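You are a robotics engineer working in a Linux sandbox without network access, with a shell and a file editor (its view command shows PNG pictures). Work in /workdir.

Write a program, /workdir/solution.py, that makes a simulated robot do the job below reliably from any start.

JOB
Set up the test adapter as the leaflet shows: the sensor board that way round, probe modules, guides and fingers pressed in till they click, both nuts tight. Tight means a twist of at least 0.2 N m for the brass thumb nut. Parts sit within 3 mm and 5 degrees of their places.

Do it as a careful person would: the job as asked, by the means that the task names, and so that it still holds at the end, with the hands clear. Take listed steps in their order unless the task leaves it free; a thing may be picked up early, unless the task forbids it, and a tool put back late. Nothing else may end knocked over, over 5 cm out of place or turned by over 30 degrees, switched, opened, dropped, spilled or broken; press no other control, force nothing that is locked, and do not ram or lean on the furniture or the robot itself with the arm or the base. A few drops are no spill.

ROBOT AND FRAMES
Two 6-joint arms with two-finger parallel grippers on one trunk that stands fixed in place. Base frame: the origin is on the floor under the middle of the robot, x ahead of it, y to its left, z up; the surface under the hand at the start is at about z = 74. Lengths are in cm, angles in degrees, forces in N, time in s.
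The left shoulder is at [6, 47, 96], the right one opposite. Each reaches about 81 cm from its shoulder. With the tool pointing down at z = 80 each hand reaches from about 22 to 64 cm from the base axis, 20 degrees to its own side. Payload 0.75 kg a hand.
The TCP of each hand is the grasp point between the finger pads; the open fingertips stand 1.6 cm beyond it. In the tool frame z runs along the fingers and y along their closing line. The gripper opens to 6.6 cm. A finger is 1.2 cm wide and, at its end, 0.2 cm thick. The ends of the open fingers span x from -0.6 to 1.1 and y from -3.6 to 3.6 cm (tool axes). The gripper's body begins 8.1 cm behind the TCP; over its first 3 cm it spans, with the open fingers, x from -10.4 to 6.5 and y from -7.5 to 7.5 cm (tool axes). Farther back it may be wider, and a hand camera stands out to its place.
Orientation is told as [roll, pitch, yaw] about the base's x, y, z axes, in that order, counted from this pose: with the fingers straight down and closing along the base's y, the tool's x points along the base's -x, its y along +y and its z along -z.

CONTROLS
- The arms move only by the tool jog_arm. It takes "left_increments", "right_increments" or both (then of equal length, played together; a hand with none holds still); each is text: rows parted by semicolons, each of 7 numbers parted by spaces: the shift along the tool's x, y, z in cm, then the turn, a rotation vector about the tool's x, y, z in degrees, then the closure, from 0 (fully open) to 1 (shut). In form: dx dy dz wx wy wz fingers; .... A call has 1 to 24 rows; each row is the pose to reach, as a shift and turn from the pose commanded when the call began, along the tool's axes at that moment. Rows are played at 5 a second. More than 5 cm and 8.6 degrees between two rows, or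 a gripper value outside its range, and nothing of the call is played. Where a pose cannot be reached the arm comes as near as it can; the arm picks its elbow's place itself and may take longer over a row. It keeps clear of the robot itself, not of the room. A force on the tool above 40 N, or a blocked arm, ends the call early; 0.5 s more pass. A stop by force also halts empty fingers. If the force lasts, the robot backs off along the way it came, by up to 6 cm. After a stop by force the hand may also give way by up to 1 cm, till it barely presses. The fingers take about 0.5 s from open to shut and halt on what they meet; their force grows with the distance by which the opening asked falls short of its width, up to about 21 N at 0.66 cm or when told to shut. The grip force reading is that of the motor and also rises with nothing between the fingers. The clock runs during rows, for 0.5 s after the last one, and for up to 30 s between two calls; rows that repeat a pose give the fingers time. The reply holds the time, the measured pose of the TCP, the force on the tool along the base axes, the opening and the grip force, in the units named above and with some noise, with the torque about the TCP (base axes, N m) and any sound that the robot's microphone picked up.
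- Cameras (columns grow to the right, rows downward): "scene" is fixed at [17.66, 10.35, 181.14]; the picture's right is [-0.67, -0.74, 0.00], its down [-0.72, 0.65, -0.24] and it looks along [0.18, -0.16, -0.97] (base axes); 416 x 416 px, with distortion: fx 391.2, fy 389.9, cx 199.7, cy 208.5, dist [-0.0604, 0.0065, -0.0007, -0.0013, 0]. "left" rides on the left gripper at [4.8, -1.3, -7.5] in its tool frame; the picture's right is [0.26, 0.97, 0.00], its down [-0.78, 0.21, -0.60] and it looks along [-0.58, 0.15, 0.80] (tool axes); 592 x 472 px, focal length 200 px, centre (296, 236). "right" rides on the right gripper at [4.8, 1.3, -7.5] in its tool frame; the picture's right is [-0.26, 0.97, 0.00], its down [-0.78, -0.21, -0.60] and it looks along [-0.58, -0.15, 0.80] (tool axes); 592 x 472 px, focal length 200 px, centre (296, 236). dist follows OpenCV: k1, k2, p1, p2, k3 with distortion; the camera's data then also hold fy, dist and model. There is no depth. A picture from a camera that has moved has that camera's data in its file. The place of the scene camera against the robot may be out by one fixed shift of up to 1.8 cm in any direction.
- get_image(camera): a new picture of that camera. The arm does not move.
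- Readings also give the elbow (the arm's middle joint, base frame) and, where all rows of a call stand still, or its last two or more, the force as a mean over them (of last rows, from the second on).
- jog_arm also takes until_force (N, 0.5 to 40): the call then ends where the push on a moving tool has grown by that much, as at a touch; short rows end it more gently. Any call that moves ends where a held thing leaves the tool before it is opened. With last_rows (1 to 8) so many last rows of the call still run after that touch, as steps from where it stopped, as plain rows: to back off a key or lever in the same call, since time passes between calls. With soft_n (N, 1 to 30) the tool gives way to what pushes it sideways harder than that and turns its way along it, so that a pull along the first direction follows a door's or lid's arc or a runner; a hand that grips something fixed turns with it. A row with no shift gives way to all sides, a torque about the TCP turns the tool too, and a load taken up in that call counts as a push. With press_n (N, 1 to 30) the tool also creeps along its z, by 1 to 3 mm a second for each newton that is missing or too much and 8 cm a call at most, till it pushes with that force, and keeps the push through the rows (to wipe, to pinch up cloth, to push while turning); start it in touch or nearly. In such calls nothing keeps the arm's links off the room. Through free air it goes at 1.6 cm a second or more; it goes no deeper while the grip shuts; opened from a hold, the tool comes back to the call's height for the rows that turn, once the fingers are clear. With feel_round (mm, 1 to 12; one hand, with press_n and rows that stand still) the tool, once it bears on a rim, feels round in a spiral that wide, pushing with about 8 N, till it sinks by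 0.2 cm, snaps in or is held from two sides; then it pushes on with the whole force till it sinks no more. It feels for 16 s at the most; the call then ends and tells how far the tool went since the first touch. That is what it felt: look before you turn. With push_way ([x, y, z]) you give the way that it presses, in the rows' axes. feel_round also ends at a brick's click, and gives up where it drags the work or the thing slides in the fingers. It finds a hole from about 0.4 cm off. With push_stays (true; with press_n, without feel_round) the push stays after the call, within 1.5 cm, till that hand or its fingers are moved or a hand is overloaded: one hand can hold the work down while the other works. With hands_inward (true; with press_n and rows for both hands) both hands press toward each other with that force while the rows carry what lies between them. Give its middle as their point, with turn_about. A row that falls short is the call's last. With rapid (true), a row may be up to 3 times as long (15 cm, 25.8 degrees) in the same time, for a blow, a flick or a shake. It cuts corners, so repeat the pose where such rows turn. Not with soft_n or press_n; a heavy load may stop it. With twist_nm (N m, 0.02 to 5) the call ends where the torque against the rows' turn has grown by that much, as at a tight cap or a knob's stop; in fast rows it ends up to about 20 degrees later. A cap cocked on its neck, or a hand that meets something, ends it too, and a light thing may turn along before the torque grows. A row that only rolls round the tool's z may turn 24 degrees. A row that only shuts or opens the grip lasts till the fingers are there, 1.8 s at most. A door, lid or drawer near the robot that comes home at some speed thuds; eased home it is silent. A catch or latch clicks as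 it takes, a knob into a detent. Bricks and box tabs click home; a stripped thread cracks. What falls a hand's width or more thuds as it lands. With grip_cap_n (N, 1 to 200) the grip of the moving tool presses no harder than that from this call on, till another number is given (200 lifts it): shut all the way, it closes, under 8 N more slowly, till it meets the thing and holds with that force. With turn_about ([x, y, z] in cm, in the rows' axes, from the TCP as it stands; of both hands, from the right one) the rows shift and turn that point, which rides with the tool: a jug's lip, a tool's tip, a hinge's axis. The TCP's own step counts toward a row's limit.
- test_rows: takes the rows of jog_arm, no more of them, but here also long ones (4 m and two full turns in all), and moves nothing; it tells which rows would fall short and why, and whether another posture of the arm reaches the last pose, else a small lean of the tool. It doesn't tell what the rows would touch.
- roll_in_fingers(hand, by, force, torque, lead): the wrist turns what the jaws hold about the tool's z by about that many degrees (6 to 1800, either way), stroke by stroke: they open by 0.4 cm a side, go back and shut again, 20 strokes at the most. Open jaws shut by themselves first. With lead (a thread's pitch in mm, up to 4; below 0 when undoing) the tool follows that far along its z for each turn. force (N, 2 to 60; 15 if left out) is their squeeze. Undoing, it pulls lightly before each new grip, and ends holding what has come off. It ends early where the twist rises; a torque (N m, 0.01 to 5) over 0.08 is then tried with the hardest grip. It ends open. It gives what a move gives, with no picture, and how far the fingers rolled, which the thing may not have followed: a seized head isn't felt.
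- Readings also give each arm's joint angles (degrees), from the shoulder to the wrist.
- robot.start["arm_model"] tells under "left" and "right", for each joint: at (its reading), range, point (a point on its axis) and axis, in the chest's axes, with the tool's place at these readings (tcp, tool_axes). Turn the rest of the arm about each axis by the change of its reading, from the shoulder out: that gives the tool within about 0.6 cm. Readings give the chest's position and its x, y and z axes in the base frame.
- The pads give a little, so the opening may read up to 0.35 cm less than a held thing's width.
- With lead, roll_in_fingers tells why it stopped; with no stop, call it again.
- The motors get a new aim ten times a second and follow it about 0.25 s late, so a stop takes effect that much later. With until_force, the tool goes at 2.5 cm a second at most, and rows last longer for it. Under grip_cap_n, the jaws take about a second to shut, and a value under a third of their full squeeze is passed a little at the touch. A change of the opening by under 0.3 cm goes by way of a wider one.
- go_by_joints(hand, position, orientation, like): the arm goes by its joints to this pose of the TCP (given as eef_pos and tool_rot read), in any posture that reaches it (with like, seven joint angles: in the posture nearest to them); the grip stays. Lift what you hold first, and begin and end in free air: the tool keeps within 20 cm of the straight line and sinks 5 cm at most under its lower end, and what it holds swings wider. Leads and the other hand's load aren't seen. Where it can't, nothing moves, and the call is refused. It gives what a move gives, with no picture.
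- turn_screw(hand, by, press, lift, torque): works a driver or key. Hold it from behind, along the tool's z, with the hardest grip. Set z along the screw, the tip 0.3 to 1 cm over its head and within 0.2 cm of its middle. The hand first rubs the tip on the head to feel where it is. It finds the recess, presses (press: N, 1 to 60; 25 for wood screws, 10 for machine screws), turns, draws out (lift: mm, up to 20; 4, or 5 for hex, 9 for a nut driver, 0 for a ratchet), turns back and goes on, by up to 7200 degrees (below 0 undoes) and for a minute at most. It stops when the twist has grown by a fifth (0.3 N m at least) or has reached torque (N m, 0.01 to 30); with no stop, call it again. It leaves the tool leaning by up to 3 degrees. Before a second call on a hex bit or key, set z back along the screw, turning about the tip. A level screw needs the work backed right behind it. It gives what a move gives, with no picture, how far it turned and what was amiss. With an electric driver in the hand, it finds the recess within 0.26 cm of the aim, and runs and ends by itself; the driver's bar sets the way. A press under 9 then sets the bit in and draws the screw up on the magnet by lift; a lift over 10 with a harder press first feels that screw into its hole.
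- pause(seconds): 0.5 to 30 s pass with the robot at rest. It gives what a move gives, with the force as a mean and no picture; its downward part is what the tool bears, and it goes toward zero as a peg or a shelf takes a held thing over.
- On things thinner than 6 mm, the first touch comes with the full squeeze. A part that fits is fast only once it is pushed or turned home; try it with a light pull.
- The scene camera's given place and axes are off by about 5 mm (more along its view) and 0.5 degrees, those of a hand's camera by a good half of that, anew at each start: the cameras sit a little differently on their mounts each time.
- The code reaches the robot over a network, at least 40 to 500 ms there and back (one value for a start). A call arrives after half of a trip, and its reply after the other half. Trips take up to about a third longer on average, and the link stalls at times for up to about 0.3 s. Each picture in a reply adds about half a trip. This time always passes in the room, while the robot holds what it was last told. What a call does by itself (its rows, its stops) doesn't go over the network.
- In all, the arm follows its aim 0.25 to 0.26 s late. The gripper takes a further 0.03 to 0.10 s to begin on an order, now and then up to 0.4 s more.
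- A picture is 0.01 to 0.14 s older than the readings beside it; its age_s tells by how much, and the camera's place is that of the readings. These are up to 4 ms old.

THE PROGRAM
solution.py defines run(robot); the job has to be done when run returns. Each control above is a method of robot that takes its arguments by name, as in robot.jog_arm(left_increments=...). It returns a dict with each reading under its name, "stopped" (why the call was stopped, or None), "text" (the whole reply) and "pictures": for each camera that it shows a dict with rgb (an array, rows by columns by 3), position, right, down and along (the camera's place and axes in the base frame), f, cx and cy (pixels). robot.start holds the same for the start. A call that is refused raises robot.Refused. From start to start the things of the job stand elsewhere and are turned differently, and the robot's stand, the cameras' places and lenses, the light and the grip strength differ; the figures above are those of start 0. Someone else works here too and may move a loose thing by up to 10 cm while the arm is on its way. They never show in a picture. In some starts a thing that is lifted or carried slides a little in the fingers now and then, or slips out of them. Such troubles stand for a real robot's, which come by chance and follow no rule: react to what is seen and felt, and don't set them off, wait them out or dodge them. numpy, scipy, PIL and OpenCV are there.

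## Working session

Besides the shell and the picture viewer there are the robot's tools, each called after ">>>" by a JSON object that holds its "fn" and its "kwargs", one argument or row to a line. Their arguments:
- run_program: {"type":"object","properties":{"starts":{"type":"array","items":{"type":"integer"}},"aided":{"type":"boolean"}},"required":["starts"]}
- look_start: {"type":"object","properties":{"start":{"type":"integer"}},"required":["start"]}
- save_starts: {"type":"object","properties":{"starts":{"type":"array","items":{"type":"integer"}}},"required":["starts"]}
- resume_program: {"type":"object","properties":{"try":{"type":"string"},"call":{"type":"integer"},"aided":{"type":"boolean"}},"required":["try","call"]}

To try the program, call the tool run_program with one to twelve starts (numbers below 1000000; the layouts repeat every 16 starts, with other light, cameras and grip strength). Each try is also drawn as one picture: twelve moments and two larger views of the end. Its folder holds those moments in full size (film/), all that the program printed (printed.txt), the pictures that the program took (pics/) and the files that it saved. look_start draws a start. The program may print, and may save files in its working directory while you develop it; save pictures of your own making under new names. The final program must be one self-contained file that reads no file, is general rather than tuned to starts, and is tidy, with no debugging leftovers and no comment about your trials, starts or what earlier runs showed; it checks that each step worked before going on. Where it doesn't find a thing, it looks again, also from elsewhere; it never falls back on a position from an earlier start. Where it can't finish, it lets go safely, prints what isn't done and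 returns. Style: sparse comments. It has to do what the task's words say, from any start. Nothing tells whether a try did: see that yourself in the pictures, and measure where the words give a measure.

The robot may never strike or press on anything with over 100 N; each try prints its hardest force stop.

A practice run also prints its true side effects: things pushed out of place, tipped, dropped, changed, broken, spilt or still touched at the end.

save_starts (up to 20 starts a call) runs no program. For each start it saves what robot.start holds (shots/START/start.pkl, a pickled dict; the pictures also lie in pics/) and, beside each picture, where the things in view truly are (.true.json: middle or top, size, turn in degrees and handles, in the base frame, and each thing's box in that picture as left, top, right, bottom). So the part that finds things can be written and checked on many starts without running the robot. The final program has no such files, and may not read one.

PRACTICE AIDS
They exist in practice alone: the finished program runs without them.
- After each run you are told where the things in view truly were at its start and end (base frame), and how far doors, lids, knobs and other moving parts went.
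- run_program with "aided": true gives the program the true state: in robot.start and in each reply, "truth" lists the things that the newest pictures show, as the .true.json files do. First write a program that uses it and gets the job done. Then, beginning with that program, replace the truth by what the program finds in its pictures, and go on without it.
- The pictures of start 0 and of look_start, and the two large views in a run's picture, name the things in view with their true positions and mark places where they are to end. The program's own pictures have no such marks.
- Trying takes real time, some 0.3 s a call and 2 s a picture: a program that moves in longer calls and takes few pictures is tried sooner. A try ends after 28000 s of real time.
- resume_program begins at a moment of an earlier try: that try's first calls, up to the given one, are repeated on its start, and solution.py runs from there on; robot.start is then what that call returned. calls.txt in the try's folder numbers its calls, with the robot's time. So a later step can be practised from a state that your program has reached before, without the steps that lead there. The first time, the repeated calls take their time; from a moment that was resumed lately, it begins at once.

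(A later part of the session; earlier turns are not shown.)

```bash
cd /workdir && cat src/a_geom.py src/c_arm.py src/d_parts.py
```

```text
"""Assembles the test adapter with two soft arms, guided by the hand cameras."""
import re

import cv2
import numpy as np
from scipy.optimize import linear_sum_assignment
from scipy.spatial import ConvexHull
from scipy.spatial.transform import Rotation

UP = np.array([0.0, 0.0, 1.0])
DOWN = np.diag([-1.0, 1.0, -1.0])
TABLE = 74.0


# ---------------------------------------------------------------- geometry

def rot(vector):
    return cv2.Rodrigues(np.radians(np.asarray(vector, float)))[0]


def unrot(matrix):
    return Rotation.from_matrix(matrix).as_rotvec(degrees=True)


def rx(angle):
    return rot([angle, 0, 0])


def ry(angle):
    return rot([0, angle, 0])


def rz(angle):
    return rot([0, 0, angle])


def frame(place=(0, 0, 0), turn=None):
    T = np.eye(4)
    T[:3, 3] = place
    if turn is not None:
        T[:3, :3] = turn
    return T


def inv(T):
    return frame(-T[:3, :3].T @ T[:3, 3], T[:3, :3].T)


def apply(T, points):
    return np.asarray(points, float) @ T[:3, :3].T + T[:3, 3]


def shifted(T, by):
    return frame(by) @ T


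def nudge(T, step):
    """T shifted and turned along its own axes."""
    return T @ frame(step[:3], rot(step[3:]))


def between(A, B):
    """The step with which nudge(A, step) is B."""
    D = inv(A) @ B
    return np.r_[D[:3, 3], unrot(D[:3, :3])]


def norm(v):
    return float(np.linalg.norm(v))


def unit(v):
    return np.asarray(v, float) / max(norm(v), 1e-9)


def corners(xs, ys, zs):
    return np.array([(x, y, z) for x in xs for y in ys for z in zs], float)


def wrap(angle, period=360.0):
    return (angle + period / 2) % period - period / 2


def yaw_of(T):
    return float(np.degrees(np.arctan2(T[1, 0] - T[0, 1], T[0, 0] + T[1, 1])))


def lean_of(T):
    return float(np.degrees(np.arccos(np.clip(T[2, 2], -1, 1))))


def leaning(heading, tilt, spin=0.0):
    """Tool axes: fingers tilted from straight down toward the heading, then spun."""
    return rz(heading) @ ry(-tilt) @ rz(spin) @ DOWN


# -------------------------------------------------------------- kinematics

SHOULDER = np.array([6.0, -47.0, 96.0])
UPPER, FORE, HAND = np.array([5.955, 0.0, 30.0]), 30.0, 19.98
MIRROR = np.diag([1.0, -1.0, 1.0, 1.0])
FLANGE = ry(-90) @ DOWN


def sided(side, T):
    return MIRROR @ T @ MIRROR if side == 'left' else T


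def forward(side, q):
    upper = rz(q[0]) @ ry(q[1])
    fore = upper @ ry(q[2] - 90)
    R = fore @ rx(q[3]) @ ry(q[4]) @ rx(q[5]) @ FLANGE
    return sided(side, frame(SHOULDER + upper @ UPPER + fore[:, 0] * FORE + R[:, 2] * HAND, R))


def jacobian(side, q):
    """The tool's shift (cm) and turn (degrees) along the base's axes, per degree of each joint."""
    T = forward(side, q)
    moved = [forward(side, q + 0.01 * e) for e in np.eye(6)]
    return np.array([np.r_[M[:3, 3] - T[:3, 3], unrot(M[:3, :3] @ T[:3, :3].T)] for M in moved]).T / 0.01


def wrist_of(side, T):
    T = sided(side, T)
    return T[:3, 3] - HAND * T[:3, 2] - SHOULDER


def arm_joints(w):
    """Waist, shoulder and elbow for a place of the wrist, told from the shoulder."""
    a, d = norm(UPPER), norm(w)
    crank = np.degrees(np.arctan2(UPPER[0], UPPER[2]))
    bend = np.degrees(np.arccos(np.clip((d * d - a * a - FORE ** 2) / (2 * a * FORE), -1, 1)))
    rise = np.degrees(np.arcsin(w[2] / d) + np.arccos(np.clip((d * d + a * a - FORE ** 2) / (2 * a * d), -1, 1)))
    return np.array([np.degrees(np.arctan2(w[1], w[0])), 90 - crank - rise, bend + crank])


def joints_for(side, T, near=None):
    """Joint angles for a pose: the wrist nearest to near, or else with the least forearm roll."""
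    q = arm_joints(wrist_of(side, T))
    E = (rz(q[0]) @ ry(q[1] + q[2] - 90)).T @ sided(side, T)[:3, :3] @ FLANGE.T
    w = np.degrees([np.arctan2(E[1, 0], -E[2, 0]), np.arccos(np.clip(E[0, 0], -1, 1)), np.arctan2(E[0, 1], E[0, 2])])
    other = wrap(w * [1, -1, 1] + [180, 0, 180])
    if near is None:
        return np.r_[q, w if abs(w[0]) < 115 else other]
    return np.r_[q, min((w, other), key=lambda v: norm(v - near[3:]))]


# ------------------------------------------------------------------ the hand

OPEN = 6.6
TIP = np.array([0.25, 0.0, 1.68])
BLADE = np.array([(-0.23, 0.05, 1.7), (0.75, 0.05, 1.7), (-0.23, 0.25, 1.7), (0.75, 0.25, 1.7), (2.15, 0.45, -4.0),
                  (2.15, 2.67, -4.0), (-2.65, 0.7, -5.1), (-2.4, 0.75, -5.7), (-2.0, 2.7, -5.5)])
KNUCKLE = np.array([(x, d, z) for x, z in ((2.15, -4.0), (2.5, -4.7), (2.58, -5.4), (2.3, -5.8), (0, -5.9))
                    for d in (0.55, 2.75)])
SLIDE = np.array([(x, d, z) for x in (-1.9, 1.95) for d in (0.78, 2.75) for z in (-5.8, -7.4)])


def on_finger(points, width, sign):
    return (np.asarray(points, float) + [0, width / 2, 0]) * [1, sign, 1]


def finger_edges(width):
    shape = Shape()
    for sign in (-1, 1):
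        shape.line(*on_finger([(0.71, 0.57, 1.72), (1.48, 1.97, -1.78)], width, sign))
        shape.line(*on_finger([(-0.23, 0.09, 1.72), (-2.41, 0.68, -4.28)], width, sign))
        shape.line(*on_finger([(0.71, 0.05, 1.72), (-0.23, 0.05, 1.72)], width, sign), 2.0)
    return shape


class Halt(Exception):
    """A step did not work out."""


# ------------------------------------------------------------------- the arm

STIFFNESS = np.radians([77.0, 260.0, 220.0, 48.0, 80.0, 12.0])
LIMITS = np.array([[-170, 170], [-100, 68.8], [22, 160], [-168, 168], [-100, 121], [-168, 168]])


def pose_read(reply, side):
    turn = Rotation.from_euler('xyz', reply[side + '_tool_rot'], degrees=True).as_matrix()
    return frame(reply[side + '_eef_pos'], turn @ DOWN)


def gap(A, B):
    """Shift and turn from A to B along the base's axes."""
    return np.r_[B[:3, 3] - A[:3, 3], unrot(B[:3, :3] @ A[:3, :3].T)]


class Arm:
    """One arm. Poses are true ones: the readings with the joints' offsets added.

    Friction leaves each joint a dead band round its aim; lean tells at which end of it the joint rests.
    """

    def __init__(self, robot, side, heard):
        self.robot, self.side, self.heard = robot, side, heard
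        self.nominal = inv(pose_read(robot.start, side)) @ View(robot.start['pictures'][side]).pose
        self.errors = np.zeros(12)
        self.take(robot.start)
        self.aim, self.lean, self.lost = self.q.copy(), np.zeros(6), True
        self.trim, self.closure, self.slope = np.zeros((2, 6)), 0.0, UP

    def take(self, reply):
        self.fuse(np.delete(reply[self.side + '_joint angles'], 2).astype(float), pose_read(reply, self.side))
        self.width = float(reply[self.side + '_width'])
        self.heard += re.findall('snap|pop', str(reply.get('heard')))
        self.reply = reply

    def fuse(self, q, T):
        weight = 1 / np.r_[[0.015] * 3, [0.05] * 3]
        A = np.vstack([jacobian(self.side, q) * weight[:, None], np.eye(6) / 0.08])
        self.q = q + np.linalg.lstsq(A, np.r_[gap(forward(self.side, q), T) * weight, np.zeros(6)], rcond=None)[0]

    @property
    def pose(self):
        return forward(self.side, self.q + self.errors[:6])

    def camera(self, errors=None):
        errors = self.errors if errors is None else errors
        return forward(self.side, self.q + errors[:6]) @ nudge(self.nominal, errors[6:])

    def joints(self, T, near=None):
        return joints_for(self.side, T, None if near is None else near + self.errors[:6]) - self.errors[:6]

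    def view_of(self, picture):
        view = View(picture)
        self.fuse(self.q, view.pose @ inv(self.nominal))
        view.pose = nudge(self.nominal, self.errors[6:])
        mask = np.zeros_like(view.free)
        for part in (BLADE, KNUCKLE, SLIDE):
            for sign in (-1, 1):
                outline = np.clip(view.project(on_finger(part, self.width, sign)), -5000, 5000)
                cv2.fillConvexPoly(mask, cv2.convexHull(np.rint(outline).astype(np.int32)), 1)
        view.free[cv2.dilate(mask, np.ones((7, 7), np.uint8)) > 0] = 0
        view.pose = self.camera()
        return view

    def look(self):
        return self.view_of(self.robot.get_image(camera=self.side)['pictures'][self.side])

    def band(self, q):
        """Middle and half width of each joint's dead band, which follow the arm's weight."""
        J = jacobian(self.side, q)
        elbow = 30.6 * np.sin(np.radians(q[1] + 11.2))
        wrist = norm(wrist_of(self.side, forward(self.side, q))[:2])
        sag = 0.12 + 0.02 * elbow + 0.0112 * wrist + 0.25 * max(-J[2, 4], 0)
        middle = np.array([0, -sag, -0.42, 1.1 * J[2, 3], 0.4 * J[2, 4], 0])
        return middle, np.array([0.13, 0.1 + 0.68 * sag, 0.4, 0.15, 0.19, 0.14])

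    def send(self, aims, closures=None, **options):
        start = forward(self.side, self.aim)
        closures = [self.closure] * len(aims) if closures is None else closures
        rows = ';'.join(' '.join('%.4f' % v for v in np.r_[between(start, forward(self.side, q)), c])
                        for q, c in zip(aims, closures))
        reply = self.robot.jog_arm(**{self.side + '_increments': rows}, **options)
        self.aim, self.closure = np.array(aims[-1]), closures[-1]
        self.take(reply)
        if reply['stopped'] or 'out of reach' in reply['text']:
            self.aim, self.lean, self.lost = self.q + self.band(self.q)[0], np.zeros(6), True
            return False
        return True

    def play(self, aims, **options):
        """Sends the aims in as many rows and calls as the limits ask for."""
        rows, last = [], self.aim
        for q in aims:
            step = gap(forward(self.side, last), forward(self.side, q))
            n = int(max(norm(step[:3]) / 4.5, norm(step[3:]) / 7.8, np.abs(q - last).max() / 12)) + 1
            rows += [last + (q - last) * k / n for k in range(1, n + 1)]
            last = q
        calls = -(-len(rows) // 24)
        return all(self.send(part, **options) for part in np.array_split(np.array(rows), calls))

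    def regain(self):
        """Makes the commanded pose known again; the hand must be in free air."""
        aim = self.q + self.band(self.q)[0]
        aim[2] = max(aim[2], LIMITS[2, 0] + 4)
        T = forward(self.side, aim)
        turn = Rotation.from_matrix(T[:3, :3] @ DOWN).as_euler('xyz', degrees=True)
        try:
            self.take(self.robot.go_by_joints(hand=self.side, position=T[:3, 3].tolist(), orientation=turn.tolist(),
                                              like=np.insert(aim, 2, 0).tolist()))
        except self.robot.Refused:
            return
        self.aim, self.lean, self.lost = aim, np.zeros(6), False

    def offset(self, q, lean):
        """How far the aim must lie from q for the joints to come to rest there from that side."""
        middle, half = self.band(q)
        return middle + 0.95 * half * lean + (self.trim[0] * (1 - lean) + self.trim[1] * (1 + lean)) / 2

    def follow(self, path, width=None):
        """Moves along joint angles, taking up each joint's dead band."""
        if self.lost:
            self.regain()
        aims, last, path = [], self.q, np.array(path)
        if width is not None:
            self.closure, aims = float(np.clip(1 - width / OPEN, 0, 1)), [self.aim] * 2
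        for k, q in enumerate(path):
            ahead = path[min(k + 1, len(path) - 1):] - last
            first = ahead[(np.abs(ahead) > 0.06).argmax(0), np.arange(6)]
            lean = np.where(np.abs(first) > 0.06, np.sign(first), self.lean)
            if k == 0 and (lean != self.lean)[:3].any():
                aims.append(last + 0.9 * self.offset(last, lean) + 0.1 * self.offset(last, self.lean))
            aims.append(q + self.offset(q, lean))
            self.lean, last = lean, q
        if not self.play(aims):
            raise Halt('the %s arm was stopped on its way' % self.side)

    def outward(self, T):
        return unit(np.r_[T[:2, 3] - sided(self.side, frame(SHOULDER))[:2, 3], 0])

    def slope_at(self, T):
        """A way up from T, per cm of height, along which the elbow keeps turning to one side."""
        out, q = self.outward(T), self.joints(T, self.q)
        up, near = ((self.joints(shifted(T, 0.3 * way), q) - q)[2] / 0.3 for way in (UP, -out))
        lean = max(0.0, 0.055 + (up + 0.2) / max(near, 0.5))
        if lean > 0.22 or q[2] < 33:
            lean = np.clip(-0.055 + (up - 0.2) / max(near, 0.5), -0.22, 0)
        return UP + lean * out

    def rise(self, T, height):
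        """Goes to a place over T from which every joint comes down to it from one definite side."""
        low = self.joints(T, self.q)
        step = self.joints(shifted(T, height * self.slope), low) - low
        goal = low + np.where(np.abs(step) < 0.3, np.where(step < -0.15, -0.3, 0.3), step)
        self.follow([self.q + (goal - self.q) * t for t in (0.35, 0.7, 0.9, 1.0)])

    def land(self, T):
        """Comes down the slope to T in free air; what each joint then lacks teaches the trim."""
        height, start = max(self.pose[2, 3] - T[2, 3], 0.1), self.q
        heights = np.linspace(height, 0, int(height / 0.25) + 2)
        line = np.array([self.joints(shifted(T, h * self.slope), start) for h in heights])
        aside = np.clip((heights / height - 0.4) / 0.6, 0, 1)[:, None] * (start - line[0])
        self.follow(np.clip(line + aside, np.minimum(start, line[-1]), np.maximum(start, line[-1]))[1:])
        for j in np.flatnonzero(np.abs(line[-1] - start) > 0.12):
            side = int(self.lean[j] > 0)
            self.trim[side, j] = np.clip(self.trim[side, j] + 0.4 * np.clip(line[-1, j] - self.q[j], -0.35, 0.35), -0.6, 0.6)

    def hover(self, T, point, height, tolerance):
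        """Lands over T, anew till that point of the tool lies on the slope down to it; returns how high it then is."""
        self.slope = self.slope_at(shifted(T, (height / 2 + 0.5) * UP))
        for k in range(4):
            self.rise(shifted(T, height * self.slope), 1.6)
            self.land(shifted(T, height * self.slope))
            off = apply(self.pose, point) - apply(T, point)
            dbg('   hover', off - off[2] * self.slope * [1, 1, 0], 'slant %.2f' % (self.slope @ self.outward(T)), self.reply[self.side + '_ft_force'][2])
            if norm(off - off[2] * self.slope) < tolerance + 0.02 * k:
                break
        return off[2]

    def slide(self, depth):
        """Goes on down the slope after a landing, with the joints' friction as it is."""
        step = self.joints(shifted(self.pose, -depth * self.slope), self.q) - self.q
        self.ramp(self.aim + step, int(abs(depth) / 0.25) + 1)

    def line_to(self, T, start=None, pace=2.5):
        """Joint angles along a straight line, easing in and out."""
        q = self.q if start is None else start
        A = forward(self.side, q + self.errors[:6])
        goal, step = self.joints(T, q), gap(A, T)
        return self.course(q, goal, [A[:3, 3], T[:3, 3]], pace) if norm(step[3:]) > 12 else self.straight(q, A, step, pace)

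    def straight(self, q, A, step, pace):
        n, path = int(max(norm(step[:3]) / pace, norm(step[3:]) / 4) * 1.4) + 2, []
        for t in np.sin(np.arange(1, n + 1) / n * np.pi / 2):
            q = self.joints(frame(A[:3, 3] + t * step[:3], rot(t * step[3:]) @ A[:3, :3]), q)
            q[2] = max(q[2], LIMITS[2, 0] - 2)
            path.append(q)
        return path

    def course(self, q0, q1, places, pace=3.5, turning=(0.0, 1.0)):
        """Joint angles that lead the TCP through the places while the wrist's joints turn evenly."""
        places = np.array(places)
        lengths = np.r_[0, np.cumsum(np.linalg.norm(np.diff(places, axis=0), axis=1) + 1e-6)]
        turn = np.abs(q1 - q0).max() / (turning[1] - turning[0])
        n = int(max(lengths[-1] / pace, turn / 7) * 1.25) + 3
        offsets, path, q = self.errors[:6], [], q0 + self.errors[:6]
        for s in np.arange(1, n) / n:
            t = s - 0.1 * np.sin(2 * np.pi * s)
            place = np.array([np.interp(t * lengths[-1], lengths, places[:, i]) for i in range(3)])
            q = np.r_[q[:3], (q0 + offsets + np.interp(t, turning, (0, 1)) * (q1 - q0))[3:]]
            for _ in range(12):
                wrist = wrist_of(self.side, frame(place, forward(self.side, q)[:3, :3]))
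                wrist[:2] *= min(1.0, np.sqrt(max(60.15 ** 2 - wrist[2] ** 2, 1)) / norm(wrist[:2]))
                q[:3] += 0.7 * (arm_joints(wrist) - q[:3])
            path.append(q - offsets)
        return path + [q1]

    def move(self, T, pace=2.5):
        self.follow(self.line_to(T, pace=pace))

    def way(self, T, height):
        """Joint angles that lead up to that height, across and down to T."""
        here, there = self.pose[:3, 3], T[:3, 3]
        top = [np.r_[p[:2], max(height, p[2])] for p in (here, there)]
        lengths = np.array([top[0][2] - here[2], norm(top[1] - top[0]), top[1][2] - there[2]]) + 0.5
        turning = np.cumsum(lengths)[:2] / lengths.sum() + np.array([-0.3, 0.3]) * lengths[[0, 2]] / lengths.sum()
        return self.course(self.q, self.joints(T), [here, *top, there], turning=turning)

    def fingers(self, width, rows=3):
        closure = float(np.clip(1 - width / OPEN, 0, 1))
        self.send([self.aim] * rows, [closure] * rows)

    def ramp(self, aim, rows=3):
        if not self.play([self.aim + (aim - self.aim) * k / rows for k in range(1, rows + 1)]):
            raise Halt('the %s arm was stopped while it pushed' % self.side)

    def push(self, q, down, outward, at):
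        """Aims beyond the joint angles q so that the hand, held there, bears on a point with that force.

        Only the shoulder gives; friction keeps the other joints from wandering.
        """
        J, force = jacobian(self.side, q + self.errors[:6]), outward * self.outward(self.pose) - down * UP
        moment = np.cross(at - self.pose[:3, 3], force)
        load = (np.degrees(J[:3].T @ force) + J[3:].T @ moment) / 100 / STIFFNESS
        self.lean = np.eye(6)[1]
        self.ramp(q + self.offset(q, self.lean) + load, 2)


class Rig:
    """Learns the joints' offsets, the cameras' mounts and the base plate's place from pictures of the plate."""

    def __init__(self, arms, base):
        self.arms = arms
        own = np.r_[0.5, 0.5, 0.5, 3.5, 3.5, 3.5, 0.3, 0.3, 0.35, 0.25, 0.25, 0.25]
        self.state = np.r_[np.zeros(24), base[:3, 3], yaw_of(base)]
        self.cov = np.diag(np.r_[own, own, 1.2, 1.2, 0.03, 2.5] ** 2)

    def base(self, state=None):
        state = self.state if state is None else state
        return frame(state[24:27], rz(state[27]))

    def own(self, arm, state):
        k = 12 * self.arms.index(arm)
        return state[k:k + 12]

    def linear(self, seen):
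        now = seen(self.state)
        return now, np.array([between(now, seen(self.state + 0.01 * e)) for e in np.eye(28)]).T / 0.01

    def update(self, seen, measured, noise):
        start = self.state
        for _ in range(2):
            now, H = self.linear(seen)
            gain = self.cov @ H.T @ np.linalg.inv(H @ self.cov @ H.T + noise)
            self.state = start + gain @ (between(now, measured) + H @ (self.state - start))
        self.cov = self.cov - gain @ H @ self.cov
        for arm in self.arms:
            arm.errors = self.own(arm, self.state).copy()

    def doubt(self, arm, T):
        """Covariance of a thing's pose as this arm's camera would tell it."""
        H = self.linear(lambda state: inv(arm.camera(self.own(arm, state))) @ T)[1]
        return H @ self.cov @ H.T

    def learn_mount(self, arm, picture):
        view = View(picture)
        view.pose, T = np.eye(4), inv(arm.nominal)
        weak = carried(spread([0.4] * 3, [0.3] * 3), T)
        fit = locate(view, finger_edges(arm.width), T, weak)
        if fit.share > 0.75:
            self.update(lambda state: inv(nudge(arm.nominal, self.own(arm, state)[6:])), fit.pose,
                        np.linalg.inv(fit.info) + np.diag(np.square([0.02, 0.02, 0.02, 0.1, 0.1, 0.1])))
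        return fit.share > 0.75

    def learn_base(self, arm, view, shape, others=()):
        """Fits the base plate in this view; returns its pose there, or None."""
        def seen(state):
            return inv(arm.camera(self.own(arm, state))) @ self.base(state)

        flex = carried(spread([0.07] * 3, [0.12] * 3), inv(arm.pose) @ self.base())
        H = self.linear(seen)[1]
        cov = H @ self.cov @ H.T + np.linalg.inv(flex)
        search = locate if np.sqrt(np.diag(cov)[:3].max()) > 0.2 else lambda *a: refine(*a[:3], *a[2:], (4, 3, 2, 2))
        fit = search(view, shape, self.base(), np.linalg.inv(2 * cov), others)
        if fit.share < 0.45 or fit.count < 25:
            return None
        measured = inv(view.pose) @ fit.pose
        self.update(seen, measured, 2 * np.linalg.inv(fit.info) + np.linalg.inv(flex))
        view.pose = arm.camera()
        return view.pose @ measured


# ----------------------------------------------------------------- the parts
# Each frame has x across the thing, y along it to the left, and z = 0 at the face it rests on.

STUD, STUD_TOP = 9.5, 8.4
SHORT, PLATE, TALL, BRIDGE = 1.8, 0.8, 3.0, 1.0


def base_shape():
    shape = Shape().box((0, 0), (8.97, 22.92), -2.2, 0, foot=0, sides=0.4)
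    for k in range(6):
        shape.rect((0, (2.5 - k) * 1.9), (2.01, 1.23), 0, 0.7)
    for i in (-1, 1):
        shape.drum((0, i * STUD), 0.395, 0, 6.5, top=0, foot=0.5).drum((0, i * STUD), 0.36, 6.5, STUD_TOP, foot=0)
        shape.box((0, i * 12.57), (2.38, 2.2), -2.2, -1.7, foot=0, sides=0)
    return shape


def module_shape():
    shape = Shape().box((0, 0), (2.59, 1.49), 0, 1.39, top=0.5).box((0, 0), (1.8, 1.0), -0.67, 0, top=0)
    return shape.solid((0, 0), (1.6, 0.6), 1.39, 2.5)


def guide_shape():
    shape = Shape().solid((0, 0), (3.2, 1.2), 0, 1.06).solid((0, 0), (3.2, 0.46), 0, 1.6)
    shape.box((0, 0), (2.0, 0.6), -0.6, 0, top=0)
    outline = [(-0.6, 0), (-0.6, 1.06), (-0.23, 1.6), (0.23, 1.6), (0.6, 1.06), (0.6, 0)]
    for k, (y, z) in enumerate(outline):
        shape.line((-1.6, y, z), (1.6, y, z), 1.0 if z < 0.5 else 0.6)
        for x in (-1.6, 1.6):
            shape.line((x, y, z), (x, *outline[k - 1]))
    return shape


def sleeve_shape(height):
    return Shape().drum((0, 0), 0.88, 0, height).ring((0, 0), 0.455, height, 0.6)


def nut_shape():
    return Shape().drum((0, 0), 1.25, 0.4, 1.4).drum((0, 0), 0.75, 0, 0.4, 0, 0, 0).ring((0, 0), 0.42, 1.4, 0.6)


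def carrier_shape():
    shape = Shape().box((0, 0), (5.57, 21.6), 0, PLATE, foot=0.6).rect((0, 0), (3.08, 11.58), PLATE)
    shape.boxes.clear()
    for i in (-1, 1):
        shape.solid((0, i * 8.28), (5.6, 5.04), 0, PLATE).solid((i * 2.17, 0), (1.26, 12.0), 0, PLATE)
        shape.rect((0, i * 6.83), (2.05, 0.7), PLATE).ring((0, i * STUD), 0.46, PLATE)
        shape.line((i * 2.81, -6.1, 1.25), (i * 2.81, 6.1, 1.25), 0.4).solid((i * 2.6, 0), (0.4, 12.3), PLATE, 1.2)
    return shape


def board_shape():
    shape = Shape().box((0, 0), (4.6, 12.4), 0, 0.16, foot=0.3, sides=0)
    return shape.box((0, 0), (2.39, 3.0), 0.16, 1.56, foot=0.6).box((0, -5.42), (3.17, 0.79), 0.16, 1.16)


def bridge_shape():
    shape = Shape().box((0, 0), (3.6, 21.6), 0, BRIDGE, foot=0.6)
    for y, radius in ((-STUD, 0.43), (-4.2, 0.32), (0, 0.32), (4.2, 0.32), (STUD, 0.43)):
        shape.ring((0, y), radius, BRIDGE)
    return shape


def pin_shape(length):
    shape = Shape().drum((0, 0), 0.78, 0, 1.4, foot=0.7).drum((0, 0), 0.28, 0.55 - length, 0, top=0, foot=0)
    return shape.drum((0, 0), 0.1, -length, 0.55 - length, top=0, sides=2.0, foot=1.0, flare=0.18)


def tray_shape():
    return Shape().box((0, 0), (9.97, 17.95), 0, 1.2, foot=0.6)


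def block_shape():
    return Shape().box((0, 0), (5.0, 12.0), 0, 4.2, foot=0.6)


def leaflet_shape():
    shape = Shape()
    for k in range(3):
        shape.solid((0.4 + 3.5 * k, 0), (0.6, 42), 7 * k, 7 * k + 7)
    return shape
```

```bash
cd /workdir && cat src/e_plan.py src/b_wcolour.py
```

```text
# ------------------------------------------------------------ grips and room

PAD = np.array([0.5, 0.0, 1.3])
TIP_CORNERS = np.array([(-0.6, 0.0, 1.66), (1.1, 0.0, 1.66)])


def hull(points):
    return np.asarray(points), np.unique(ConvexHull(points).equations.round(5), axis=0)


FINGER = [hull(np.vstack([corners((-0.6, 1.1), (0, 0.22), (1.66,)), corners((-2.8, 2.5), (0.4, 2.95), (-4.3, -5.9))])),
          hull(SLIDE)]
BODY = [hull(corners(*span)) for span in (
    ((-2.3, 2.1), (-7.6, 7.6), (-9.9, -7.3)), ((2.0, 6.6), (0.1, 2.9), (-9.4, -6.8)),
    ((-4.0, 3.2), (-3.4, 3.4), (-23.0, -9.8)), ((-11.5, -4.0), (-2.5, 2.5), (-13.7, -9.3)))]


def skin(shape):
    """Points on the edges and faces of a shape's solids."""
    if not hasattr(shape, 'skin'):
        points = []
        for low, high in shape.boxes:
            for axis in range(3):
                for step in (0.2, 0.7):
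                    spans = [np.linspace(a, b, int((b - a) / step) + 2) if (k == axis) == (step < 0.5) else (a, b)
                             for k, (a, b) in enumerate(zip(low, high))]
                    points.append(corners(*spans))
        for x, y, z0, z1, r in shape.drums:
            turn = np.linspace(0, 2 * np.pi, int(r * 20) + 4)
            points += [np.c_[x + r * np.cos(turn), y + r * np.sin(turn), np.full(len(turn), z)]
                       for z in np.linspace(z0, z1, int((z1 - z0) / 0.35) + 2)]
        shape.skin = np.vstack(points)
    return shape.skin


def distance_to(shape, points):
    nearest = np.full(len(points), np.inf)
    for low, high in shape.boxes:
        nearest = np.minimum(nearest, np.maximum(low - points, points - high).max(1))
    for x, y, z0, z1, r in shape.drums:
        aside = np.hypot(points[:, 0] - x, points[:, 1] - y) - r
        nearest = np.minimum(nearest, np.max([aside, z0 - points[:, 2], points[:, 2] - z1], 0))
    return nearest


class Room:
    """The solids of some things and the table, to keep the hand clear of."""

    def __init__(self, placed):
        self.placed = placed
        self.points = np.vstack([np.zeros((1, 3))] + [apply(T, skin(shape)) for shape, T in placed])

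    def clearance(self, side, T, width):
        """How far the fingers and the hand's body are from the nearest solid."""
        local = apply(inv(T), self.points)
        local = local[(np.abs(local[:, 1]) < 10) & (np.abs(local[:, 0] + 2.5) < 11.5) & (local[:, 2] < 4)]
        near = local[(np.abs(local[:, 0]) < 4) & (local[:, 2] > -9)]
        near[:, 1] = np.abs(near[:, 1]) - width / 2
        back = local[local[:, 2] < -4] * [1, -1 if side == 'left' else 1, 1]
        fingers, body = (min([3.0] + [(points @ faces[:, :3].T + faces[:, 3]).max(1).min() for _, faces in hulls
                                      if len(points)]) for points, hulls in ((near, FINGER), (back, BODY)))
        tips = apply(T, np.vstack([on_finger(FINGER[0][0], width, sign) for sign in (-1, 1)]))
        for shape, pose in self.placed:
            if norm(pose[:2, 3] - T[:2, 3]) < 16:
                fingers = min(fingers, distance_to(shape, apply(inv(pose), tips)).min())
        mirrored = np.vstack([points for points, _ in BODY]) * [1, -1 if side == 'left' else 1, 1]
        return min(fingers, tips[:, 2].min() - TABLE), min(body, apply(T, mirrored)[:, 2].min() - TABLE)

    def distance(self, shape, T):
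        """How far a shape at that pose is from the nearest solid."""
        near = self.points[np.abs(self.points - T[:3, 3]).max(1) < np.abs(skin(shape)).max() * 1.5 + 5]
        return min(5.0, distance_to(shape, apply(inv(T), near)).min()) if len(near) else 5.0


class Grip:
    """A way to hold a thing: the tool's pose in the thing's frame, and the width between the pads.

    A canted grip leans across the fingers too, to reach farther; level is the same grip without that.
    In a rough grip the thing may turn any way.
    """

    def __init__(self, point, floor, heading, tilt, width, cost, back=0.0, cant=0):
        R = rot(rz(heading)[:, 0] * cant) @ leaning(heading, tilt)
        place = point - (R @ PAD + back * rz(heading)[:, 0])[:2]
        self.pose = frame(np.r_[place, floor - abs(cant) / 55 - (TIP_CORNERS @ R.T)[:, 2].min()], R)
        self.heading, self.tilt, self.width, self.cant = heading, tilt, width, cant
        self.cost, self.cornered, self.rough = cost + (tilt / 45) ** 4 + abs(cant) / 8, heading % 90 != 0, False
        self.level = Grip(point, floor, heading, tilt, width, cost, back) if cant else self


def grips(floor, heading, width, cost=0.0, point=(0.0, 0.0), back=0.0, tilts=range(15, 56, 4), cant=0):
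    """Grips at all tilts; floor is the height of the fingers' lowest corner."""
    return [Grip(np.array(point), floor, heading, tilt, width, cost, back, cant) for tilt in tilts]


def rough_grips(shape, rest):
    points, found = apply(rest.pose, skin(shape)), []
    for heading in range(0, 360, 12):
        width = 2 * np.abs(points @ rz(heading)[:, 1]).max()
        found += grips(0.15, heading, width, tilts=range(7, 64, 8)) if width < OPEN - 1 else []
    for grip in found:
        grip.pose, grip.rough = inv(rest.pose) @ grip.pose, True
    return found


def strain(arm, T):
    """How awkward a pose is for the arm; endless where it is out of reach."""
    if not 20 < norm(wrist_of(arm.side, T)) < 62.5:
        return np.inf
    q = arm.joints(T)
    margin = np.minimum(q - LIMITS[:, 0], LIMITS[:, 1] - q).min()
    if margin < 0:
        return np.inf
    return (max(0, 40 - q[2]) / 10) ** 2 + (max(0, 20 - abs(q[4])) / 10) ** 2 + max(0, 1 - margin / 5) \
        + (q[3] / 130) ** 2 + (q[5] / 170) ** 2


def tightness(fingers, body):
    if fingers < -0.1 or body < 0.3:
        return np.inf
    return 4 * max(0, 0.3 - fingers) + 15 * max(0, -fingers) + 2 * max(0, 1.2 - body) ** 2


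def stance(arm, kind, pose, grip, room, spare, rise, bound=np.inf, pivot=0.0):
    """The cheapest tool pose for this grip on a thing at that pose, with its cost; the thing may pivot that much."""
    poses = [pose @ turn @ grip.pose for turn in kind.turns]
    best = bound, None
    for cost, T in sorted(((strain(arm, T), T) for T in poses), key=lambda option: option[0]):
        if cost >= best[0]:
            break
        cost = max(cost, strain(arm, shifted(T, rise * UP)))
        cost += min(2.0, strain(arm, T @ frame(PAD, ry(pivot)) @ frame(-PAD))) if pivot else 0
        cost += tightness(*room.clearance(arm.side, T, grip.width + spare)) if cost < best[0] else 0
        best = (cost, T) if cost < best[0] else best
    return best if best[1] is not None else (np.inf, None)


# --------------------------------------------------------- kinds and their seats

class Rest:
    """A way for a thing to lie; pose leads from a level frame on its support to the thing's own."""

    def __init__(self, pose, spots, grips, span, steady=True):
        self.pose, self.spots, self.grips, self.span, self.steady = pose, spots, grips, span, steady


class Kind:
    """A sort of part: its shape, the turns that leave it the same, and the ways it can lie, upright first."""

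    def __init__(self, name, shape, spots, grips=(), turns=(0, 180), steady=True):
        self.name, self.shape, self.turns = name, shape, [frame(turn=rz(angle)) for angle in turns]
        self.round, self.foot = len(turns) > 2, -skin(shape)[:, 2].min()
        span = 0 if self.round else 360 // len(turns)
        self.rests = [Rest(frame(self.foot * UP), [(colour, points + self.foot * UP, weight)
                                                   for colour, points, weight in spots], grips, span, steady)]

    def fallen(self, colour, size, turns):
        """Adds the ways in which a small part of that body size may lie after a fall."""
        for turn in turns:
            middle = turn @ (0, 0, size[2] / 2)
            pose = frame(np.r_[-middle[:2], -(skin(self.shape) @ turn.T)[:, 2].min()], turn)
            extent, height = np.abs(turn @ size), middle[2] + pose[2, 3]
            inverted, own = turn[2, 2] < -0.5, []
            for heading in (0, 90, 180, 270):
                endwise = abs(rz(heading)[:, 1] @ turn[:, 2]) > 0.5
                width = np.ptp(skin(self.shape)[:, 2]) if endwise else np.abs(rz(heading)[:, 1]) @ extent
                if not (endwise and self.round):
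                    own += grips(max(0.12, height - 0.8), heading, width, 2.0 * endwise,
                                 tilts=range(-15, 35, 12) if endwise else range(-50, 56, 7))
            for grip in own:
                grip.pose = inv(pose) @ grip.pose
            self.rests.append(Rest(pose, blob(colour, extent[:2], height), own,
                                   0 if inverted and self.round else 180 if inverted else 360, not inverted))
        return self


class Thing:
    """A part on the table; astray tells that it isn't where pose says, and fumbles how often it got away from a grip."""

    def __init__(self, kind, pose, holder=None):
        self.kind, self.pose, self.holder, self.rest = kind, pose, holder, kind.rests[0]
        self.astray, self.done, self.fumbles = False, False, 0


def blob(colour, size, z):
    """The coloured spots of a small part."""
    around = rim((0, 0), np.add(size, 1.7), z)
    return [(colour, patch((0, 0), np.multiply(size, 0.85), z), 2.0), (colour, around, -1.0), ('mat', around, 0.5)]


def slab(colour, size, z, inner=None):
    """The coloured spots of a large part."""
    inner = patch((0, 0), size, z, (3, 10)) if inner is None else inner
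    return [(colour, inner, 2.0), ('mat', rim((0, 0), np.add(size, 2.2), z / 2, 24), 1.0)]


ROUND = range(-180, 180, 12)
ON_SIDE, ON_END, INVERTED = rx(90), ry(90), rx(180)
POCKETS = corners((-2.9, 2.9), (7.2, 2.4, -2.4, -7.2), (1.2,))
STANDS = corners((0,), (4.5, 0, -4.5), (4.2,))

LEAFLET = Kind('leaflet', leaflet_shape(), [
    ('white', patch((2.5, 0), (3, 40), 0, (3, 16)), 2.0), ('mat', patch((-1.2, 0), (0, 40), 0, (1, 16)), 1.5),
    ('mat', corners((1.0,), (-24, -23, 23, 24), (0,)), 0.7)], turns=(0,))
BASE = Kind('base', base_shape(), [('white', patch((0, 0), (9, 23), 0, (4, 10)), 2.0),
                                   ('mat', rim((0, 0), np.array([11.5, 25.5]), -1, 24), 1.5)])
TRAY = Kind('tray', tray_shape(), slab('black', (10, 18), 1.2, np.vstack([
    patch((0, 0), (0, 18), 1.2, (1, 8)), patch((0, 0), (10, 14.4), 1.2, (4, 3))])))
STAND = Kind('finger stand', block_shape(), slab('black', (5.8, 12.8), 4.0, corners((-1.8, 1.8), range(-5, 6, 2), (3.6,)))
             + [('black', STANDS + 1.3 * UP, -0.4)])
CARRIER = Kind('carrier', carrier_shape(), slab('white', (5.6, 21.6), PLATE, np.vstack([
    corners((-1.9, 0, 1.9), (-10, -8.3, -6.6, 6.6, 8.3, 10), (PLATE,)), corners((-2.2, 2.2), range(-4, 5, 2), (PLATE,))]))
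    + [('white', patch((0, 0), (0, 10), 0.4, (1, 5)), -0.7)],
    grips(0.1, 0, 5.04, point=(0, 8.28)) + grips(0.1, 0, 5.04, point=(0, -8.28)))
BOARD = Kind('sensor board', board_shape(), [
    ('green', corners((-1.5, 0, 1.5), (-3.7, -2.5, 2.3, 3.8, 5.3), (0.16,)), 2.0),
    ('green', rim((0, 0), np.array([6.2, 14]), 0), -1.0), ('white', patch((0, 0), (2, 2.6), 1.5, (2, 2)), 0.5),
    ('blue', patch((0, -5.4), (3, 0), 1, (3, 1)), 1.0)],
    sum((grips(0.4, heading + half, width, cost) for half in (0, 180)
         for heading, width, cost in ((0, 3.0, 0), (90, 2.4, 0), (38.6, 3.84, 0.5), (-38.6, 3.84, 0.5))), []), (0,))
BAR = Kind('bar', bridge_shape(), slab('brown', (3.6, 21.6), BRIDGE),
           sum((grips(0.1, 90, 3.6, 0.3 * s, (0, -s)) for s in (0, 2, 3, 4, 6)), [])
           + sum((grips(0.1, 90, 3.7, tilts=range(-15, 46, 10), cant=cant) for cant in (0, -7, 7, -13, 13, -19, 19)), []))
MODULE_GRIPS = grips(1.6, 0, 0.6, back=-0.1) + grips(1.6, 90, 1.6, 2.5, back=-0.2) \
    + grips(1.6, 64, 1.7, 1.5, back=-0.2) + grips(1.6, -64, 1.7, 1.5, back=-0.2)
RED, BLUE, YELLOW = (Kind(colour + ' probe module', module_shape(), blob(colour, (2.6, 1.5), 0.7), MODULE_GRIPS)
                     .fallen(colour, (2.6, 1.5, 1.4), (ON_SIDE, ON_END, INVERTED)) for colour in ('red', 'blue', 'yellow'))
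GUIDE = Kind('guide', guide_shape(), blob('black', (3.2, 1.2), 0.7), grips(0.15, 0, 1.2) + grips(0.2, 90, 3.2)
             + grips(0.15, 69.6, 3.39, 0.5) + grips(0.15, -69.6, 3.39, 0.5)).fallen('black', (3.2, 1.2, 1.2), (ON_SIDE, ON_END))
SHORT_SLEEVE = Kind('short sleeve', sleeve_shape(SHORT), blob('black', (1.7, 1.7), 0.9), grips(0.4, 0, 1.76),
                    ROUND).fallen('black', (1.76, 1.76, SHORT), (ON_SIDE,))
TALL_SLEEVE = Kind('tall sleeve', sleeve_shape(TALL), [
    ('grey', rim((0, 0), np.full(2, 1.1), TALL, 8), 2.0), ('grey', rim((0, 0), np.full(2, 3.4), TALL), -1.0),
    ('mat', rim((0, 0), np.full(2, 4.4), 1.5), 0.5)], grips(1.3, 0, 1.76), ROUND).fallen('grey', (1.76, 1.76, TALL), (ON_SIDE,))
NUT = Kind('nut', nut_shape(), blob('yellow', (2.3, 2.3), 0.9), grips(0.3, 0, 2.5), ROUND) \
    .fallen('yellow', (2.5, 2.5, 1.4), (ON_SIDE, INVERTED))
WHITE_PIN, ORANGE_PIN = (Kind(name + ' finger', pin_shape(length), blob(colour, (1.5, 1.5), 0.9), grips(0.25, 0, 1.6), ROUND, False)
                         .fallen(colour, (1.6, 1.6, 1.4), (ON_SIDE, INVERTED))
                         for name, colour, length in (('white', 'grey', 3.8), ('orange', 'orange', 2.4)))


class Seat:
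    """A part's place on the base plate.

    The part may first touch at entry above it, is led down by reach from there, and is in its hole once it
    has sunk by depth. The fingers need room down to release above the seat. Host is the part that has the
    hole. The hand aims by beyond past the hole's middle, and still pushes with keep while the fingers open.
    """

    def __init__(self, kind, y, z, way, entry, reach, depth, release=0.0, host=None, beyond=0.0, keep=3.5):
        self.kind, self.pose, self.way, self.host = kind, frame((0, y, z)), way, host
        self.entry, self.reach, self.depth, self.release = entry, reach, depth, release
        self.beyond, self.keep, self.thing, self.filled = beyond, keep, None, False


def leaflet_steps():
    deck, top = SHORT + PLATE, SHORT + PLATE + TALL + BRIDGE
    return [
        [Seat(kind, (2.5 - k) * 1.9, 0, 'click', 0.7, 0.1, 0.22, beyond=0.13, keep=-1.5)
         for k, kind in enumerate((RED, BLUE, YELLOW, YELLOW, RED, BLUE))],
        [Seat(SHORT_SLEEVE, y, 0, 'slip_on', STUD_TOP, 0.6, 0.35, 0.1) for y in (-STUD, STUD)],
        [Seat(CARRIER, 0, SHORT, 'span', STUD_TOP - SHORT, 0.5, 0.3, 0.3)],
        [Seat(GUIDE, y, deck, 'click', 0.6, 0.1, 0.22, host=CARRIER) for y in (-6.83, 6.83)],
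        [Seat(BOARD, 0, deck, 'slip_on', 1.15, 0.6, 0.35, host=CARRIER)],
        [Seat(TALL_SLEEVE, y, deck, 'slip_on', STUD_TOP - deck, 0.6, 0.35, 0.1) for y in (-STUD, STUD)],
        [Seat(BAR, 0, top - BRIDGE, 'span', STUD_TOP - top + BRIDGE, 0.5, 0.3, 0.3)],
        [Seat(NUT, y, top, 'slip_on', STUD_TOP - top, 0.6, 0.3, 0.8) for y in (-STUD, STUD)],
        [Seat(kind, y, top, 'click', kind.foot, 0.6, 0.4, host=BAR)
         for kind, y in ((WHITE_PIN, 4.2), (ORANGE_PIN, 0), (WHITE_PIN, -4.2))]]


# ----------------------------------------------------- colour-based vision
# Colours are told against the green mat, which takes out the light and the camera's cast.

HUES = {'red': (-6, 0.35), 'brown': (-43, 0.25), 'orange': (-42, 0.6), 'yellow': (-79, 0.38), 'green': (-149, 0.48),
        'blue': (117, 0.26)}


def step_up(value, low, high):
    return np.clip((value - low) / (high - low), 0, 1)


def shade(view, colour):
    """How much each pixel looks like that colour."""
    if not hasattr(view, 'tones'):
        log = np.log(view.image + 8)
        some = log[::4, ::4].reshape(-1, 3)
        green = (some[:, 1] > some[:, 0] + 0.12) & (some[:, 1] > some[:, 2] - 0.02) & (some[:, 1] > 3.9)
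        log -= np.median(some[green], 0) if green.sum() > 50 else np.log([112, 145, 122]).astype(np.float32)
        view.tones, view.shades = (log[..., 0] - log[..., 1], log[..., 2] - log[..., 1], log.mean(2)), {}
    if colour not in view.shades:
        red, blue, light = view.tones
        depth = np.hypot(red - 0.23, blue - 0.14)
        if colour in HUES:
            hue, least = HUES[colour]
            off = wrap(np.degrees(np.arctan2(blue - 0.14, red - 0.23)) - hue)
            likeness = step_up(depth, 0.7 * least, 1.2 * least) * step_up(np.abs(off), 30, 15)
        elif colour == 'mat':
            likeness = step_up(np.hypot(red, blue), 0.17, 0.1) * step_up(light, -0.9, -0.65)
        elif colour == 'black':
            likeness = step_up(light, -0.3, -0.6) * step_up(depth, 0.3, 0.18)
        else:
            likeness = step_up(light, *((0.0, 0.25) if colour == 'white' else (-0.75, -0.5))) * step_up(depth, 0.21, 0.13)
        view.shades[colour] = np.where(view.free > 0, likeness, 0.3).astype(np.float32)
    return view.shades[colour]


def tint(view, colour, points):
    """The mean likeness to a colour at the points (last but one axis)."""
    uv = view.project(points)
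    flat = uv.reshape(-1, uv.shape[-2], 2)
    found = [read(shade(view, colour), part) for part in np.array_split(flat, len(flat) // 30000 + 1)]
    return np.vstack(found).mean(1).reshape(uv.shape[:-2])


def patch(centre, size, z, count=(3, 3)):
    xs, ys = (c + s * ((np.arange(n) + 0.5) / n - 0.5) for c, s, n in zip(centre, size, count))
    return corners(xs, ys, (z,))


def rim(centre, size, z, count=16):
    turn = (np.arange(count) + 0.5) * 2 * np.pi / count
    way = np.c_[np.cos(turn), np.sin(turn)]
    return np.c_[centre + way / np.abs(way).max(1)[:, None] * size / 2, np.full(count, z)]


def likeness(view, spots, places, turn):
    """How well a pattern of coloured spots, turned like that, fits at each of the places."""
    total = 0.0
    for colour, points, weight in spots:
        found = tint(view, colour, places[:, None] + points @ turn.T)
        total = total + (weight * found if weight > 0 else -weight * (1 - found))
    return total / sum(abs(weight) for _, _, weight in spots)


def hunt(view, spots, area, z, yaws, count=1):
    """The poses in an area (middle, half size) at which a pattern fits best, with their scores."""
    colour, points, _ = spots[0]
    size = np.ptp(points[:, :2], axis=0).max()
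    pitch = float(np.clip(size / 7, 0.35, 1.2))
    places = corners(*(np.arange(c - h, c + h + 1e-6, pitch) for c, h in zip(*area)), (z,))
    places = places[tint(view, colour, places[:, None] + np.vstack([points[::3] @ rz(a).T for a in (0, 60, 120)])) > 0.2]
    if not len(places):
        return []
    scores = np.array([likeness(view, spots, places, rz(yaw)) for yaw in yaws])
    found, around = [], corners((-1, 0, 1), (-1, 0, 1), (0,))
    while len(found) < count and scores.max() > 0.35:
        i, k = np.unravel_index(scores.argmax(), scores.shape)
        place, yaw, turn = places[k], yaws[i], np.ptp(yaws[:2]) / 2
        for scale in (0.6, 0.4, 0.25, 0.15):
            near, turns = place + around * pitch * scale, yaw + turn * scale * np.array([0, -2, 2])
            tried = np.array([likeness(view, spots, near, rz(a)) for a in turns])
            i, k = np.unravel_index(tried.argmax(), tried.shape)
            place, yaw = near[k], turns[i]
        found.append((float(tried.max()), frame(place, rz(yaw))))
        scores[:, np.linalg.norm(places - place, axis=1) < max(1.6, size / 2)] = 0
    return found
```

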